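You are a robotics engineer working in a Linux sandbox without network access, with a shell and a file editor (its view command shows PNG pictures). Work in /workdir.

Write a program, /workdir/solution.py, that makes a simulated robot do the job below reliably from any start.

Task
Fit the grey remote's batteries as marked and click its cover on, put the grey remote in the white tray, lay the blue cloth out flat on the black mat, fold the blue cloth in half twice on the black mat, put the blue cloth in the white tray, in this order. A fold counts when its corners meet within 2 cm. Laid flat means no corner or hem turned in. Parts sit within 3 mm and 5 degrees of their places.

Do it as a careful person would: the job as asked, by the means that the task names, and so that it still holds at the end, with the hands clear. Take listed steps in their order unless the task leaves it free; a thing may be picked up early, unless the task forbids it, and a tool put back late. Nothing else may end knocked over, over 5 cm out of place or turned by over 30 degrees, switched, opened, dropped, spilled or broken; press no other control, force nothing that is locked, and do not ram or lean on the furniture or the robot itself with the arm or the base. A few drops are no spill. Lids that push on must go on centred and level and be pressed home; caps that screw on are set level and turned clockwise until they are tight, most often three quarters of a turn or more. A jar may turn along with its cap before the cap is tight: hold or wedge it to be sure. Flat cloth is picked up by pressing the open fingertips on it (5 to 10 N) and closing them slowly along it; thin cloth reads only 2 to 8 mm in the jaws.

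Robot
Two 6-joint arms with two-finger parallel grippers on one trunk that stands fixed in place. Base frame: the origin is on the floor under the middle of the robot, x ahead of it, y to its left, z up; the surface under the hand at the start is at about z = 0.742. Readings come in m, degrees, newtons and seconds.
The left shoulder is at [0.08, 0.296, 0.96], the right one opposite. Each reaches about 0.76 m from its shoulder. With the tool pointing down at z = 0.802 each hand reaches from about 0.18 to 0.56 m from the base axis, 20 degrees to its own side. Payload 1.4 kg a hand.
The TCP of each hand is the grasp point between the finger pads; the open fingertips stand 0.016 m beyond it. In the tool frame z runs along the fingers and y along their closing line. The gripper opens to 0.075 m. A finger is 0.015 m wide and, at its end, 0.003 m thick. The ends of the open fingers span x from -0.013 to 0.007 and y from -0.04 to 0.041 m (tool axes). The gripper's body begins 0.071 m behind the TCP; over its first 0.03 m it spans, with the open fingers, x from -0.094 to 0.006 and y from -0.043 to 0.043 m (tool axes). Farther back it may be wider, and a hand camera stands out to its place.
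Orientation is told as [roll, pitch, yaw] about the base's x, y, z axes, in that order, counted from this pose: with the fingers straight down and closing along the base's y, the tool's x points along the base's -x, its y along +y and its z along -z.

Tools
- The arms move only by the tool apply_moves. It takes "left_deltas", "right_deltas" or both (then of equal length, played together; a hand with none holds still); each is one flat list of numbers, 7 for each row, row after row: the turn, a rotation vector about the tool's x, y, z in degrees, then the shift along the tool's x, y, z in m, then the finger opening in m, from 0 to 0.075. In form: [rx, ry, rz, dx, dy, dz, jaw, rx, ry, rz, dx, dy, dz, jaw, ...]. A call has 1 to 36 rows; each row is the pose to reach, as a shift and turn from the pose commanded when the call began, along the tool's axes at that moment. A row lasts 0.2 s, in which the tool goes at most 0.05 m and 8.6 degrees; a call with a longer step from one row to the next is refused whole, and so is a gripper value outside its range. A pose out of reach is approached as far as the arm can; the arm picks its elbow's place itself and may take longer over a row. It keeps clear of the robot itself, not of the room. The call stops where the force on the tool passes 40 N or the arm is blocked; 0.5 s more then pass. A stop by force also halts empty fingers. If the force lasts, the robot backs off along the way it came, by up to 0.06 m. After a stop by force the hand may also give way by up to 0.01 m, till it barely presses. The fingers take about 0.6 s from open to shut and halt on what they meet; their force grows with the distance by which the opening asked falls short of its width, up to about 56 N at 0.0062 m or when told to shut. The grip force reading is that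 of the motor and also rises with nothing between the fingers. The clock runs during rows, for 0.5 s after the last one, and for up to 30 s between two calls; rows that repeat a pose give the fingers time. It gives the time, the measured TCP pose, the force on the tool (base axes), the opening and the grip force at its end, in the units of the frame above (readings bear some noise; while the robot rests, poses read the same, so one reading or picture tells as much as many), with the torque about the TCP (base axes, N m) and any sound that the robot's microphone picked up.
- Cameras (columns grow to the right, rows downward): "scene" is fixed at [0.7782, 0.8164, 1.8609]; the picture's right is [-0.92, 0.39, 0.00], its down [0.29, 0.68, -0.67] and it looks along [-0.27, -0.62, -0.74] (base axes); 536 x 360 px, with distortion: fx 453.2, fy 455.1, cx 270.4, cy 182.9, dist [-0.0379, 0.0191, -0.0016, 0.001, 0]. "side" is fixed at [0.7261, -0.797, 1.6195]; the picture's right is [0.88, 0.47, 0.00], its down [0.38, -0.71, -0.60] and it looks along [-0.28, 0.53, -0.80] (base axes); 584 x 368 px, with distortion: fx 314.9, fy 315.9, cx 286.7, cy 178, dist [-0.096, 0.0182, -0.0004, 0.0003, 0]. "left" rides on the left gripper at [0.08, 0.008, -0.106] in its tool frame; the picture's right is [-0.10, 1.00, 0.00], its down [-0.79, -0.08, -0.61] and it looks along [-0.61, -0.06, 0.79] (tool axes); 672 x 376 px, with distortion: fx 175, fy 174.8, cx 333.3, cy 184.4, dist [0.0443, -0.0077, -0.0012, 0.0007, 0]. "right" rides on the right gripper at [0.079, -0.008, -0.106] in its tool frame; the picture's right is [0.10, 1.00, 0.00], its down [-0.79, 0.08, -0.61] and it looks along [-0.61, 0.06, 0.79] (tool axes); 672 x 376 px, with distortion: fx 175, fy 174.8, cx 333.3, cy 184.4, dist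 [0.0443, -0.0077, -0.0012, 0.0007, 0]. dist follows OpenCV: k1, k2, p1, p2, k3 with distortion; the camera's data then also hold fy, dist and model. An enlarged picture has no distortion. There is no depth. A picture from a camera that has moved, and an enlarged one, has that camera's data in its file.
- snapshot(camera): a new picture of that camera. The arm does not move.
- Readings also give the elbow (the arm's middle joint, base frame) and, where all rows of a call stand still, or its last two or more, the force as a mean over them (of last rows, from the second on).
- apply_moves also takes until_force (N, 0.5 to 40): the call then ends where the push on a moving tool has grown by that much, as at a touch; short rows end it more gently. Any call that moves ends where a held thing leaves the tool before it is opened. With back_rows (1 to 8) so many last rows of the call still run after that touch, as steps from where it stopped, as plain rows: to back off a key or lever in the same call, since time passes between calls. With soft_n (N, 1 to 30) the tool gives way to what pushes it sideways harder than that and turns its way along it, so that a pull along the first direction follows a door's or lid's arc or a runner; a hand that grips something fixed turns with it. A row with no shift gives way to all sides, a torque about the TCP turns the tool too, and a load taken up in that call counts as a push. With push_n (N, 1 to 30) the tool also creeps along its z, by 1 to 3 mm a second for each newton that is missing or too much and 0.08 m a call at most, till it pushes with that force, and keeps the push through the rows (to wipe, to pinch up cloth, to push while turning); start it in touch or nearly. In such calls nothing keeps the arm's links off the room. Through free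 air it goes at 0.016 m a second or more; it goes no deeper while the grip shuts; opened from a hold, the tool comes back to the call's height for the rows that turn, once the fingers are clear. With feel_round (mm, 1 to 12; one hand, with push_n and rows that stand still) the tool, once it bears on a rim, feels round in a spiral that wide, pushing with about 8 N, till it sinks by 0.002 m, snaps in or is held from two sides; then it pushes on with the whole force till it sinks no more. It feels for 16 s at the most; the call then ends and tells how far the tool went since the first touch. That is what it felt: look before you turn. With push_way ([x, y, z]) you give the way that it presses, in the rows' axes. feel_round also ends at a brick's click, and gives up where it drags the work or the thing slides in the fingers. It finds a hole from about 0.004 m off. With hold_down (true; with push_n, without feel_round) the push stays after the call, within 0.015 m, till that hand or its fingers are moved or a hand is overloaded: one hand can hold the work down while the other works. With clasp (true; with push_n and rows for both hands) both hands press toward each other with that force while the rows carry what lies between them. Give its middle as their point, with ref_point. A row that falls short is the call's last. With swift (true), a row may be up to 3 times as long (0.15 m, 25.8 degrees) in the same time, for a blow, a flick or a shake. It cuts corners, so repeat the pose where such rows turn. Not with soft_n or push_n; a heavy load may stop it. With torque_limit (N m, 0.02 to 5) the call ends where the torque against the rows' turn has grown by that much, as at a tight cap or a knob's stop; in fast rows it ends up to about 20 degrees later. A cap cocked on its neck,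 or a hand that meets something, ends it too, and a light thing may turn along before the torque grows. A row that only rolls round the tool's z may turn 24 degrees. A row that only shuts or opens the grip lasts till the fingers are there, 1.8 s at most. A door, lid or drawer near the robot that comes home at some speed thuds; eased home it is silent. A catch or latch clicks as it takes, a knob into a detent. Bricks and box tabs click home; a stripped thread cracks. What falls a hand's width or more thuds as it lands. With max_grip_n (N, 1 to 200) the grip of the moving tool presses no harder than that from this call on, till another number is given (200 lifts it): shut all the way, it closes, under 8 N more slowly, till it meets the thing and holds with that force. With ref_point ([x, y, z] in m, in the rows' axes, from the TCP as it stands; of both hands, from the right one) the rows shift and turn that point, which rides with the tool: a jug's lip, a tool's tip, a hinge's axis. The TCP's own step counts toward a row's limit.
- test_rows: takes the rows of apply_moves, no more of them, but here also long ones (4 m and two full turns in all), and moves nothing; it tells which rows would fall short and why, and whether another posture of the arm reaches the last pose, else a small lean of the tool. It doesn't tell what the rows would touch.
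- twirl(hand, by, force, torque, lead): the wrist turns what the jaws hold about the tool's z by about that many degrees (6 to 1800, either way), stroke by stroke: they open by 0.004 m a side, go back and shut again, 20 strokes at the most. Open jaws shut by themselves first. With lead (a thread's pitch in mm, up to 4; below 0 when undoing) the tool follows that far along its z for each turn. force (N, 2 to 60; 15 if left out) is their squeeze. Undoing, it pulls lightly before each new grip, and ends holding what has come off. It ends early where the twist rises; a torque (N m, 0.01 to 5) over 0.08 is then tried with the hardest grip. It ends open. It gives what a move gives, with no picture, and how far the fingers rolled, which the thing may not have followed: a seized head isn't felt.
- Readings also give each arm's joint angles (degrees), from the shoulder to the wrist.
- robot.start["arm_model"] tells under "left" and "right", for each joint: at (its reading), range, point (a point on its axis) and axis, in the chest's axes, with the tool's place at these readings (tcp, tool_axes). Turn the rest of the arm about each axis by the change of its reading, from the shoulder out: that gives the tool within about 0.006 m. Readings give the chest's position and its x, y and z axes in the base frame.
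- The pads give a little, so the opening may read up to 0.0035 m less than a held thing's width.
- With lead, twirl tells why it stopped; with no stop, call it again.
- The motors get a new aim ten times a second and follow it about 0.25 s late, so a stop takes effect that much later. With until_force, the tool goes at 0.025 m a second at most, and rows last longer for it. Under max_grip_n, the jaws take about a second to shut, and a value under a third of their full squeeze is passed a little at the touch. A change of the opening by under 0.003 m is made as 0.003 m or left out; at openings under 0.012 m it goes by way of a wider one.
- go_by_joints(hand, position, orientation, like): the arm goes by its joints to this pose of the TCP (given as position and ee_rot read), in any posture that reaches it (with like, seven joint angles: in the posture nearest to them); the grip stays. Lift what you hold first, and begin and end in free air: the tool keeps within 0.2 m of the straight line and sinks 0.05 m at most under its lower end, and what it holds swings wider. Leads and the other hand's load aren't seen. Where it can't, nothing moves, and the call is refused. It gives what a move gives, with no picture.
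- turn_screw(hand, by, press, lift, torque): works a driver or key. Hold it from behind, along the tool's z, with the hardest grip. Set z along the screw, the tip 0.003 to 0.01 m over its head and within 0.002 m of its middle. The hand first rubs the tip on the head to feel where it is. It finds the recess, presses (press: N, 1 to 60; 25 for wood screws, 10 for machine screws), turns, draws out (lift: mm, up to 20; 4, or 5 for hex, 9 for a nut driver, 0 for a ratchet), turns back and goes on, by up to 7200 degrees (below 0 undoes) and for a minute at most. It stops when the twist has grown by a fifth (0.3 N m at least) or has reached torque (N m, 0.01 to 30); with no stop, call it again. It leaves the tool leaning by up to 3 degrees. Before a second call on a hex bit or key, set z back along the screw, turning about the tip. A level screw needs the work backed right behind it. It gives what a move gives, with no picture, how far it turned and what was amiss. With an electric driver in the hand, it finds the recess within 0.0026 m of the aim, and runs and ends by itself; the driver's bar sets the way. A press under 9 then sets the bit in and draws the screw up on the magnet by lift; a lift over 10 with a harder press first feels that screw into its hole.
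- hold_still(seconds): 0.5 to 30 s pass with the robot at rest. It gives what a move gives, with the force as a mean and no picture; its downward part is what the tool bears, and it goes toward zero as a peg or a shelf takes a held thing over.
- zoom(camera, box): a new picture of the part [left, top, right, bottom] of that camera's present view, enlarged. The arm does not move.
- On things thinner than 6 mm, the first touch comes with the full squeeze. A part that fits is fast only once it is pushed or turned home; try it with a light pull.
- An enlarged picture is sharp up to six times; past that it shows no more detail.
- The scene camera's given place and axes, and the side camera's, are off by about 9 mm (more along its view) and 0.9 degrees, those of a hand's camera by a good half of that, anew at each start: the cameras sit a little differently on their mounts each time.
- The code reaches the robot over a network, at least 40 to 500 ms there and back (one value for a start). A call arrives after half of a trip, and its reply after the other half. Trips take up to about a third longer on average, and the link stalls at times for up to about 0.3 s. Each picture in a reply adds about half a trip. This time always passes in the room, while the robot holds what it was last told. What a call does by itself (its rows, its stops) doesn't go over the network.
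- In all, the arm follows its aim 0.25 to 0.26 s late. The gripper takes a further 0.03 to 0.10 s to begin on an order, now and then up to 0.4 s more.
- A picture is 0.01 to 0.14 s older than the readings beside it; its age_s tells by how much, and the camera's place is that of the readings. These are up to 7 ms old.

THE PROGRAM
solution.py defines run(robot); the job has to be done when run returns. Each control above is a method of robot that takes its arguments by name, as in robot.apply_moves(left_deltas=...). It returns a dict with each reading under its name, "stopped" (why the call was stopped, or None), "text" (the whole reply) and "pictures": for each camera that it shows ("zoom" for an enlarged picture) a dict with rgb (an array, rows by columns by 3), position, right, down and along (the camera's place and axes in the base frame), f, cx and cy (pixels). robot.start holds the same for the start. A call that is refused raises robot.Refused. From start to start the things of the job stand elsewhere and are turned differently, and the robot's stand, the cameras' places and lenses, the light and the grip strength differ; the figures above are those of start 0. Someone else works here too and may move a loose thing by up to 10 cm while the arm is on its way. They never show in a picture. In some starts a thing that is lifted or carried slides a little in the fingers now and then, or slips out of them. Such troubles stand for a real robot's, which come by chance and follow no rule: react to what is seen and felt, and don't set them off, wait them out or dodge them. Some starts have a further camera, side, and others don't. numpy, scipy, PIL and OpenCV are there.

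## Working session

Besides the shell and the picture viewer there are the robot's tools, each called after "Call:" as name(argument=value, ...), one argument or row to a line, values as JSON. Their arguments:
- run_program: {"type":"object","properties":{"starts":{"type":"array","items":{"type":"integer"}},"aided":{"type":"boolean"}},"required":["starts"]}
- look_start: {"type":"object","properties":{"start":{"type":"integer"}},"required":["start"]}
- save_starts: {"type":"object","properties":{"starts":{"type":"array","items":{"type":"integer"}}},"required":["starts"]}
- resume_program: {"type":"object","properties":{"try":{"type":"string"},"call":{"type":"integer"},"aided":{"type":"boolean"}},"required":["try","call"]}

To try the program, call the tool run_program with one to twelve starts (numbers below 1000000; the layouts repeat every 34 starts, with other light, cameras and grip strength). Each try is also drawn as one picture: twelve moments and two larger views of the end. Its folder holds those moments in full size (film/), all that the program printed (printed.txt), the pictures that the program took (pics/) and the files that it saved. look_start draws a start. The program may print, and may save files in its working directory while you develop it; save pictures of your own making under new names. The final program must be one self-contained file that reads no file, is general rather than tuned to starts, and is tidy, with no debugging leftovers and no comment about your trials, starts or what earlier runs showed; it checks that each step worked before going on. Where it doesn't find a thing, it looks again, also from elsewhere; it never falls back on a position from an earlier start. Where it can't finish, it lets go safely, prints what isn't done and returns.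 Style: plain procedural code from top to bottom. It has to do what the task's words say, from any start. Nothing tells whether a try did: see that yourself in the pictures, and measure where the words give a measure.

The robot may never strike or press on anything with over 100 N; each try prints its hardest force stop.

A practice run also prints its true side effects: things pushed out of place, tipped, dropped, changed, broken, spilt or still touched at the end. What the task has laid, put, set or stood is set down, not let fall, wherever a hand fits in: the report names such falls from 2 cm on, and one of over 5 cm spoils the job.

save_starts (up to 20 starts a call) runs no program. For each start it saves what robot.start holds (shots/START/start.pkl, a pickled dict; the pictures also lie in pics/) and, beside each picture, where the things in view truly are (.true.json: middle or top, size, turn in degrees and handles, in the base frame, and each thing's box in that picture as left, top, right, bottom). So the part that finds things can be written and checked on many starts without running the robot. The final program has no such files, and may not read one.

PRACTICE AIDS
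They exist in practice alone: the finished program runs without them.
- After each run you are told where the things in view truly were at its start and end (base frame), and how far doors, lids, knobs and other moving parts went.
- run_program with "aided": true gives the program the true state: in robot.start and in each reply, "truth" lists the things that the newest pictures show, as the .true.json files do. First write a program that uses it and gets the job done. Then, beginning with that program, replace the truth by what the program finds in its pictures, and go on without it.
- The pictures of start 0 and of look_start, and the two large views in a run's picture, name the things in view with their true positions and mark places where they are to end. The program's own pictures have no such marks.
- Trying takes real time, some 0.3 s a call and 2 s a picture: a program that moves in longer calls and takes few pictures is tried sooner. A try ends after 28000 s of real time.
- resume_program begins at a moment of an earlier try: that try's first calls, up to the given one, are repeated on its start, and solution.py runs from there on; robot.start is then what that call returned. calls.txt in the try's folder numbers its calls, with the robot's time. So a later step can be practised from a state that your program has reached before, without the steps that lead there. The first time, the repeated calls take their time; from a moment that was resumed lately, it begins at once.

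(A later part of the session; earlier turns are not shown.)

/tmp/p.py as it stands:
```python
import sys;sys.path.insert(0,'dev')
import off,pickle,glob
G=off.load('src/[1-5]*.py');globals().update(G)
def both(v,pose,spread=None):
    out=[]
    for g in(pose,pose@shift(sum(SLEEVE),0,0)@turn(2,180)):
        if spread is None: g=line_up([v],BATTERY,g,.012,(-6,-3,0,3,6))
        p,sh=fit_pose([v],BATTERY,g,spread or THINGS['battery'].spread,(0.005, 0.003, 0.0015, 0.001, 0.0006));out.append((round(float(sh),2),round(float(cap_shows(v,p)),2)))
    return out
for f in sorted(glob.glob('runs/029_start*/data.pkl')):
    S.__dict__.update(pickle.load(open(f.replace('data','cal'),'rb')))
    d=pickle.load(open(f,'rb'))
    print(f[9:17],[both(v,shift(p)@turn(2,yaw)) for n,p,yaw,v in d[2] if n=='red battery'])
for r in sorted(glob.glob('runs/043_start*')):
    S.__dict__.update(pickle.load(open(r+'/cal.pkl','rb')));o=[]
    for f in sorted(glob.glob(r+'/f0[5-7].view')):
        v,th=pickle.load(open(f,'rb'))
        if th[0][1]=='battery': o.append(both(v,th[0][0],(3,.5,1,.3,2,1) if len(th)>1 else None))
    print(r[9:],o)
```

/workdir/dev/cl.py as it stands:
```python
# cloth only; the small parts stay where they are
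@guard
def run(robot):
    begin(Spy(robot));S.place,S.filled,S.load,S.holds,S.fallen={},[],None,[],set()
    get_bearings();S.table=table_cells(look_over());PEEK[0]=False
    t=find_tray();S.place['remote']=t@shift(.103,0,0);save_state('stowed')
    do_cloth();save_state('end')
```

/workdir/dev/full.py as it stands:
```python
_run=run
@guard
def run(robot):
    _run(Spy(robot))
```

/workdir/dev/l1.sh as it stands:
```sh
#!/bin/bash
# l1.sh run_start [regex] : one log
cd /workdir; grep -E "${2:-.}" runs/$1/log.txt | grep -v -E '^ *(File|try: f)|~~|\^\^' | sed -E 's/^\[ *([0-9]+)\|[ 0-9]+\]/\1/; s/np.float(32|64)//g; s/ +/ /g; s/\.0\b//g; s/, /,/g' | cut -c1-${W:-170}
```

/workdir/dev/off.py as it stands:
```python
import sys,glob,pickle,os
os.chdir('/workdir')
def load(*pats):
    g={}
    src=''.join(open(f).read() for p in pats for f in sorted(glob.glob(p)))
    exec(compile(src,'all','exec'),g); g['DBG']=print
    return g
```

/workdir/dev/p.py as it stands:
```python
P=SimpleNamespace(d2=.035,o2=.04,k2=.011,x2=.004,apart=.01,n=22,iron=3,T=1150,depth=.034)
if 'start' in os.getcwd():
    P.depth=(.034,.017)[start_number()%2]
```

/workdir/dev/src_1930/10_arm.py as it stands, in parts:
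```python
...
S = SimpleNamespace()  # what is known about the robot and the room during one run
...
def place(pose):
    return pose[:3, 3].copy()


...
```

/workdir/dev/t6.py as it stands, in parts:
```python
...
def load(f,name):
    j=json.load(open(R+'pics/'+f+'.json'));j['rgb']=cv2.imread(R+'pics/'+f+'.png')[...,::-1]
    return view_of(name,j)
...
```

View /workdir/view/a.png

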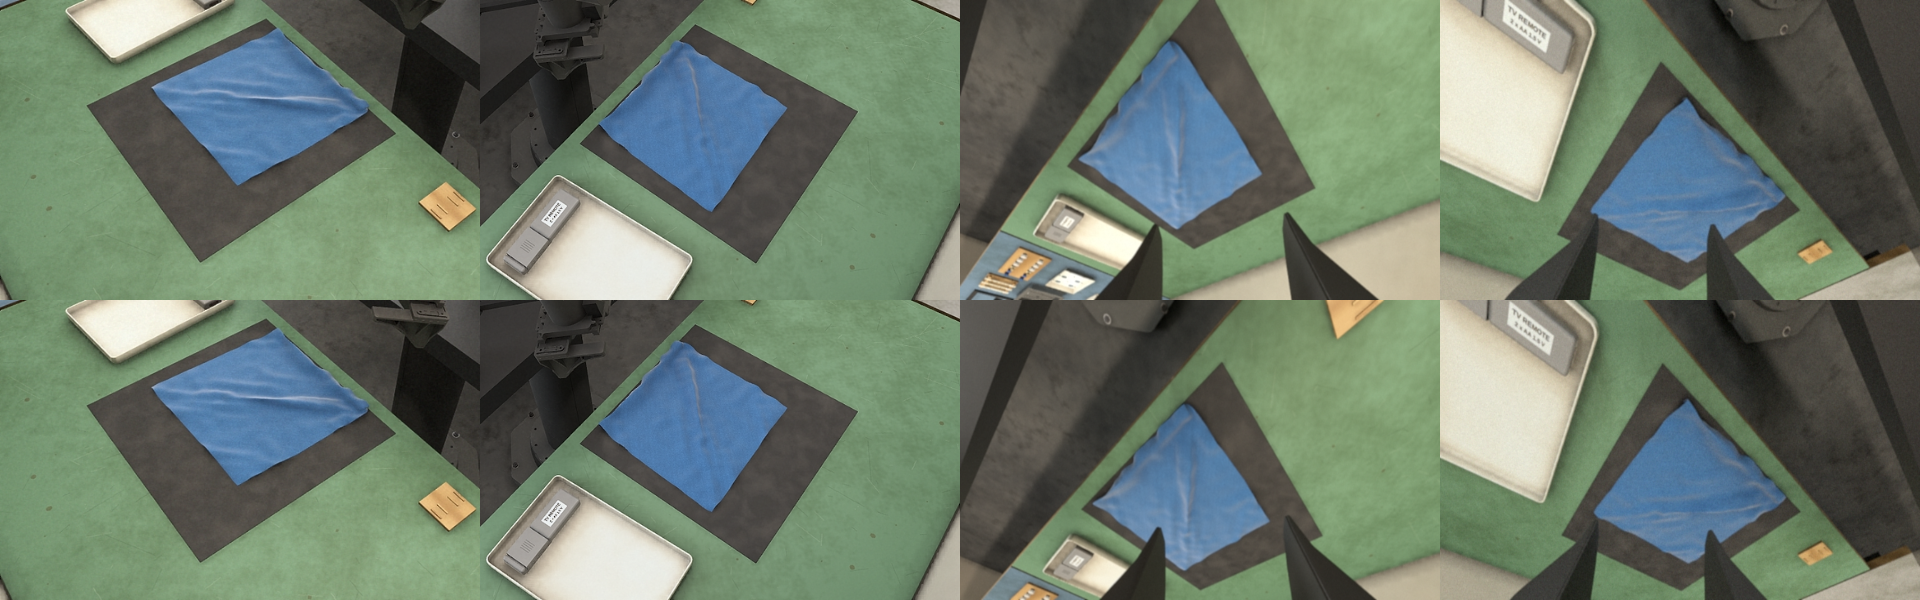

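```bash
cd /workdir; python3 - <<'E'
exec(open('/workdir/dev/hd.py').read())
S.__dict__.update(pickle.load(open('/workdir/runs/136_start78/stowed.pkl','rb')))
for n in (13,14,15):
    cloth,t,tt,mat,views=pickle.load(open('/workdir/runs/136_start78/s%03d.sv'%n,'rb'))
    for v in views[2:]: print(n,v.name,np.round(place(v.pose),3),np.round(v.pose[:3,2],2))
E
dev/l1.sh 136_start78 | awk '$1>=830 && $1<=858' | cut -c1-150; awk '$2>=833 && $2<=858 || $3>=833 && $3<=858' runs/136_start78/calls.txt | cut -c1-150 | head -40; sed -n 1,123p src/30_camera.py
```

```text
13 left [0.258 0.232 1.13 ] [ 0.59 -0.49 -0.64]
13 right [ 0.248 -0.32   1.144] [ 0.61  0.5  -0.61]
14 left [0.254 0.233 1.133] [ 0.59 -0.49 -0.64]
14 right [ 0.248 -0.323  1.142] [ 0.6   0.5  -0.62]
15 left [0.259 0.23  1.131] [ 0.59 -0.49 -0.64]
15 right [ 0.247 -0.322  1.141] [ 0.6   0.49 -0.63]
830 smoothed [[330,79,1],[624,83,1],[629,-217,1],[342,-198,1]] open 0.9 top 20 d [277,288,294,300,398,421]
834 SURVEY 13 area 0.93 [(0,89,4),(1,95,2),(2,92,5),(3,94,0)]
834 now [[330,79,1],[624,83,1],[629,-217,1],[342,-198,1]] open 0.9 top 20 d [277,288,294,300,398,421]
834 flaws [10. 1. 7. 2.] 4 sides [298. 302. 290. 306.] slack 10
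834 rect [296. 290. 289. 291.] fill 1.06 box [ 7. 22. 6. 18.]
834 pair 0.49 left [(1,-70),(0,45)] stalls 0
840 MISHAP the cloth is not where it was
846 SURVEY 14 area 0.49 [(0,38,4),(1,89,4),(2,96,1),(3,94,4),(4,93,2),(5,146,15),(6,93,1)]
846 now [[330,79,1],[624,83,1],[629,-217,1],[342,-198,1]] open 0.9 top 20 d [277,288,294,300,398,421]
846 pair 0.11 left [(2,-80),(0,100)] stalls 1
852 MISHAP the cloth has moved
857 SURVEY 15 area 0.94 [(0,93,4),(1,94,3),(2,92,6),(3,94,4)]
857 now [[330,79,1],[624,83,1],[629,-217,1],[342,-198,1]] open 0.9 top 20 d [277,288,294,300,398,421]
857 flaws [11. 3. 7. 3.] 4 sides [297. 304. 290. 307.] slack 11
857 rect [297. 289. 290. 288.] fill 1.07 box [ 7. 25. 6. 18.]
857 STATE fold0_638 call 638
613 834.1 s apply_moves
614 834.2 s zoom
615 834.3 s zoom
616 834.4 s zoom
617 834.6 s zoom
618 835.0 s snapshot
619 837.7 s apply_moves
620 840.5 s apply_moves
621 840.6 s zoom
622 842.4 s apply_moves
623 845.8 s apply_moves
624 845.9 s zoom
625 846.0 s zoom
626 846.1 s zoom
627 846.3 s zoom
628 846.7 s snapshot
629 849.4 s apply_moves
630 851.8 s apply_moves
631 851.9 s zoom
632 853.9 s apply_moves
633 856.9 s apply_moves
634 857.0 s zoom
635 857.1 s zoom
636 857.2 s zoom
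637 857.4 s zoom
638 857.8 s snapshot
# ---------------------------------------------------------------- cameras

def lens_of(picture):
    matrix = np.array([[picture["f"], 0, picture["cx"]], [0, picture.get("fy") or picture["f"], picture["cy"]], [0, 0, 1]])
    distortion = np.zeros(5) if picture.get("dist") is None else np.array(picture["dist"], float)
    return SimpleNamespace(matrix=matrix, distortion=distortion, size=np.array(picture["rgb"].shape[1::-1]))


def given_pose(picture):
    u, _, v = np.linalg.svd(np.column_stack([picture["right"], picture["down"], picture["along"]]))
    pose = shift(picture["position"])
    pose[:3, :3] = u @ v
    return pose


def mount(hand, errors=None):
    """The camera's true pose in the tool frame."""
    errors = S.errors[hand] if errors is None else errors
    return shift(errors[12:15] / 1000) @ twist(errors[15:18]) @ S.mount[hand]


def camera(name):
    """A view without a picture: where a camera now stands, and its lens."""
    pose = now(name) @ mount(name) if name in HANDS else S.fixed[name]
    return SimpleNamespace(name=name, pose=pose, lens=S.lens[name])


def view_of(name, picture):
    if name in HANDS:
        note_joints(name, given_pose(picture) @ inv(S.mount[name]))
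    view = camera(name)
    view.rgb, view.lens = picture["rgb"], lens_of(picture)
    view.arms = {hand: (S.link[hand].copy(), gap(hand)) for hand in HANDS}
    return view


def look(name):
    return view_of(name, listen(S.robot.snapshot(camera=name))["pictures"][name])


def look_closely(name, points):
    """An enlarged picture that holds the given points, as far as the camera sees them."""
    view = camera(name)
    pixels = project(view, points)
    pixels = np.clip(pixels[np.isfinite(pixels[:, 0])], 0, view.lens.size)
    if not len(pixels):
        return look(name)
    low, high = pixels.min(0), pixels.max(0)
    half = view.lens.size / 2 * np.clip(((high - low + 2) / view.lens.size).max(), 1 / 6, 1)
    if half[0] > view.lens.size[0] / 2.4:
        return look(name)
    middle = np.clip((low + high) / 2, half, view.lens.size - half)
    box = [int(round(v)) for v in (*(middle - half), *(middle + half))]
    return view_of(name, listen(S.robot.zoom(camera=name, box=box))["pictures"]["zoom"])


def pixels_of(lens, local):
    """Pixels of points given in the camera's own axes; NaN far outside its field."""
    depth = np.where(local[..., 2] > 0.35 * np.linalg.norm(local, axis=-1), local[..., 2], np.nan)
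    x, y = local[..., 0] / depth, local[..., 1] / depth
    k1, k2, p1, p2, k3 = lens.distortion
    r2 = x * x + y * y
    scale = 1 + r2 * (k1 + r2 * (k2 + r2 * k3))
    x, y = x * scale + 2 * p1 * x * y + p2 * (r2 + 2 * x * x), y * scale + p1 * (r2 + 2 * y * y) + 2 * p2 * x * y
    return np.stack([lens.matrix[0, 0] * x + lens.matrix[0, 2], lens.matrix[1, 1] * y + lens.matrix[1, 2]], -1)


def project(view, points):
    return pixels_of(view.lens, carry(inv(view.pose), points))


def rays(view, pixels):
    flat = cv2.undistortPoints(np.asarray(pixels, float).reshape(-1, 1, 2), view.lens.matrix, view.lens.distortion)[:, 0]
    return unit(np.column_stack([flat, np.ones(len(flat))]) @ view.pose[:3, :3].T)


def on_plane(view, pixels, z):
    along = rays(view, pixels)
    return place(view.pose) + along * ((z - view.pose[2, 3]) / along[:, 2:])


def sample(image, pixels):
    """Image values at pixels; NaN outside the picture."""
    pixels = np.nan_to_num(pixels, nan=-9.0)
    return map_coordinates(image, [pixels[..., 1], pixels[..., 0]], order=1, cval=np.nan, output=np.float32)


def gripper_hulls(opening):
    """Convex pieces, in the tool frame, that enclose the fingers and the gripper's body."""
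    fingers = [np.vstack([box_corners((-0.009, 0.008), (side * (opening / 2 - 0.001), side * (opening / 2 + 0.005)), [TIP + 0.001]),
                          box_corners((-0.075, 0.01), (side * (opening / 2 - 0.002), side * (opening / 2 + 0.04)), [-0.06])])
               for side in (-1, 1)]
    return fingers + [box_corners((-0.096, 0.008), (-0.05, 0.05), (-0.05, -0.2))]


def cover_up(mask, view, hull):
    """Mark the pixels that a convex body hides."""
    mixed = hull[:, None, None] + (hull[None, :, None] - hull[:, None, None]) * np.linspace(0, 0.5, 7)[:, None]
    pixels = project(view, mixed.reshape(-1, 3))
    pixels = pixels[np.isfinite(pixels[:, 0])]
    if len(pixels) > 2:
        cv2.fillConvexPoly(mask, cv2.convexHull(np.round(pixels).astype(np.int32)), 1)


def hidden_by_robot(view):
    """Mask of the pixels that the grippers, the arms and their platform may hide."""
    mask = np.zeros(view.rgb.shape[:2], np.uint8)
    for hand, (q, opening) in view.arms.items():
        pose = true_pose(hand, q)
        hulls = [carry(pose, hull) for hull in gripper_hulls(opening)]
        if hand != view.name:
            ball = box_corners(*[(-0.035, 0.035)] * 3)
            joints = chain(hand, q)[1]
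            hulls += [np.vstack([ball + a, ball + b]) for a, b in zip(joints[:4], joints[1:5])]
            hulls.append(carry(pose, box_corners((0, 0.1), (-0.02, 0.02), (-0.09, -0.14))))
        else:
            hulls += [carry(footing(hand, S.errors[hand]), box_corners((0.05, 0.167), (y, y + 0.11), PLATFORM[:, 2]))
                      for y in np.arange(-0.44, 0.4, 0.11)]
        for hull in hulls:
            cover_up(mask, view, hull)
    return mask > 0
```

```bash
cd /workdir; wc -l src/*.py dev/full.py dev/cl.py dev/p.py dev/dbg.py
```

```text
   249 src/10_arm.py
   252 src/20_motion.py
   313 src/30_camera.py
   236 src/40_parts.py
   622 src/50_remote.py
   181 src/60_see.py
   323 src/70_hold.py
   202 src/75_spread.py
   177 src/80_cloth.py
    59 src/90_run.py
     4 dev/full.py
     7 dev/cl.py
     3 dev/p.py
   120 dev/dbg.py
  2748 total
```

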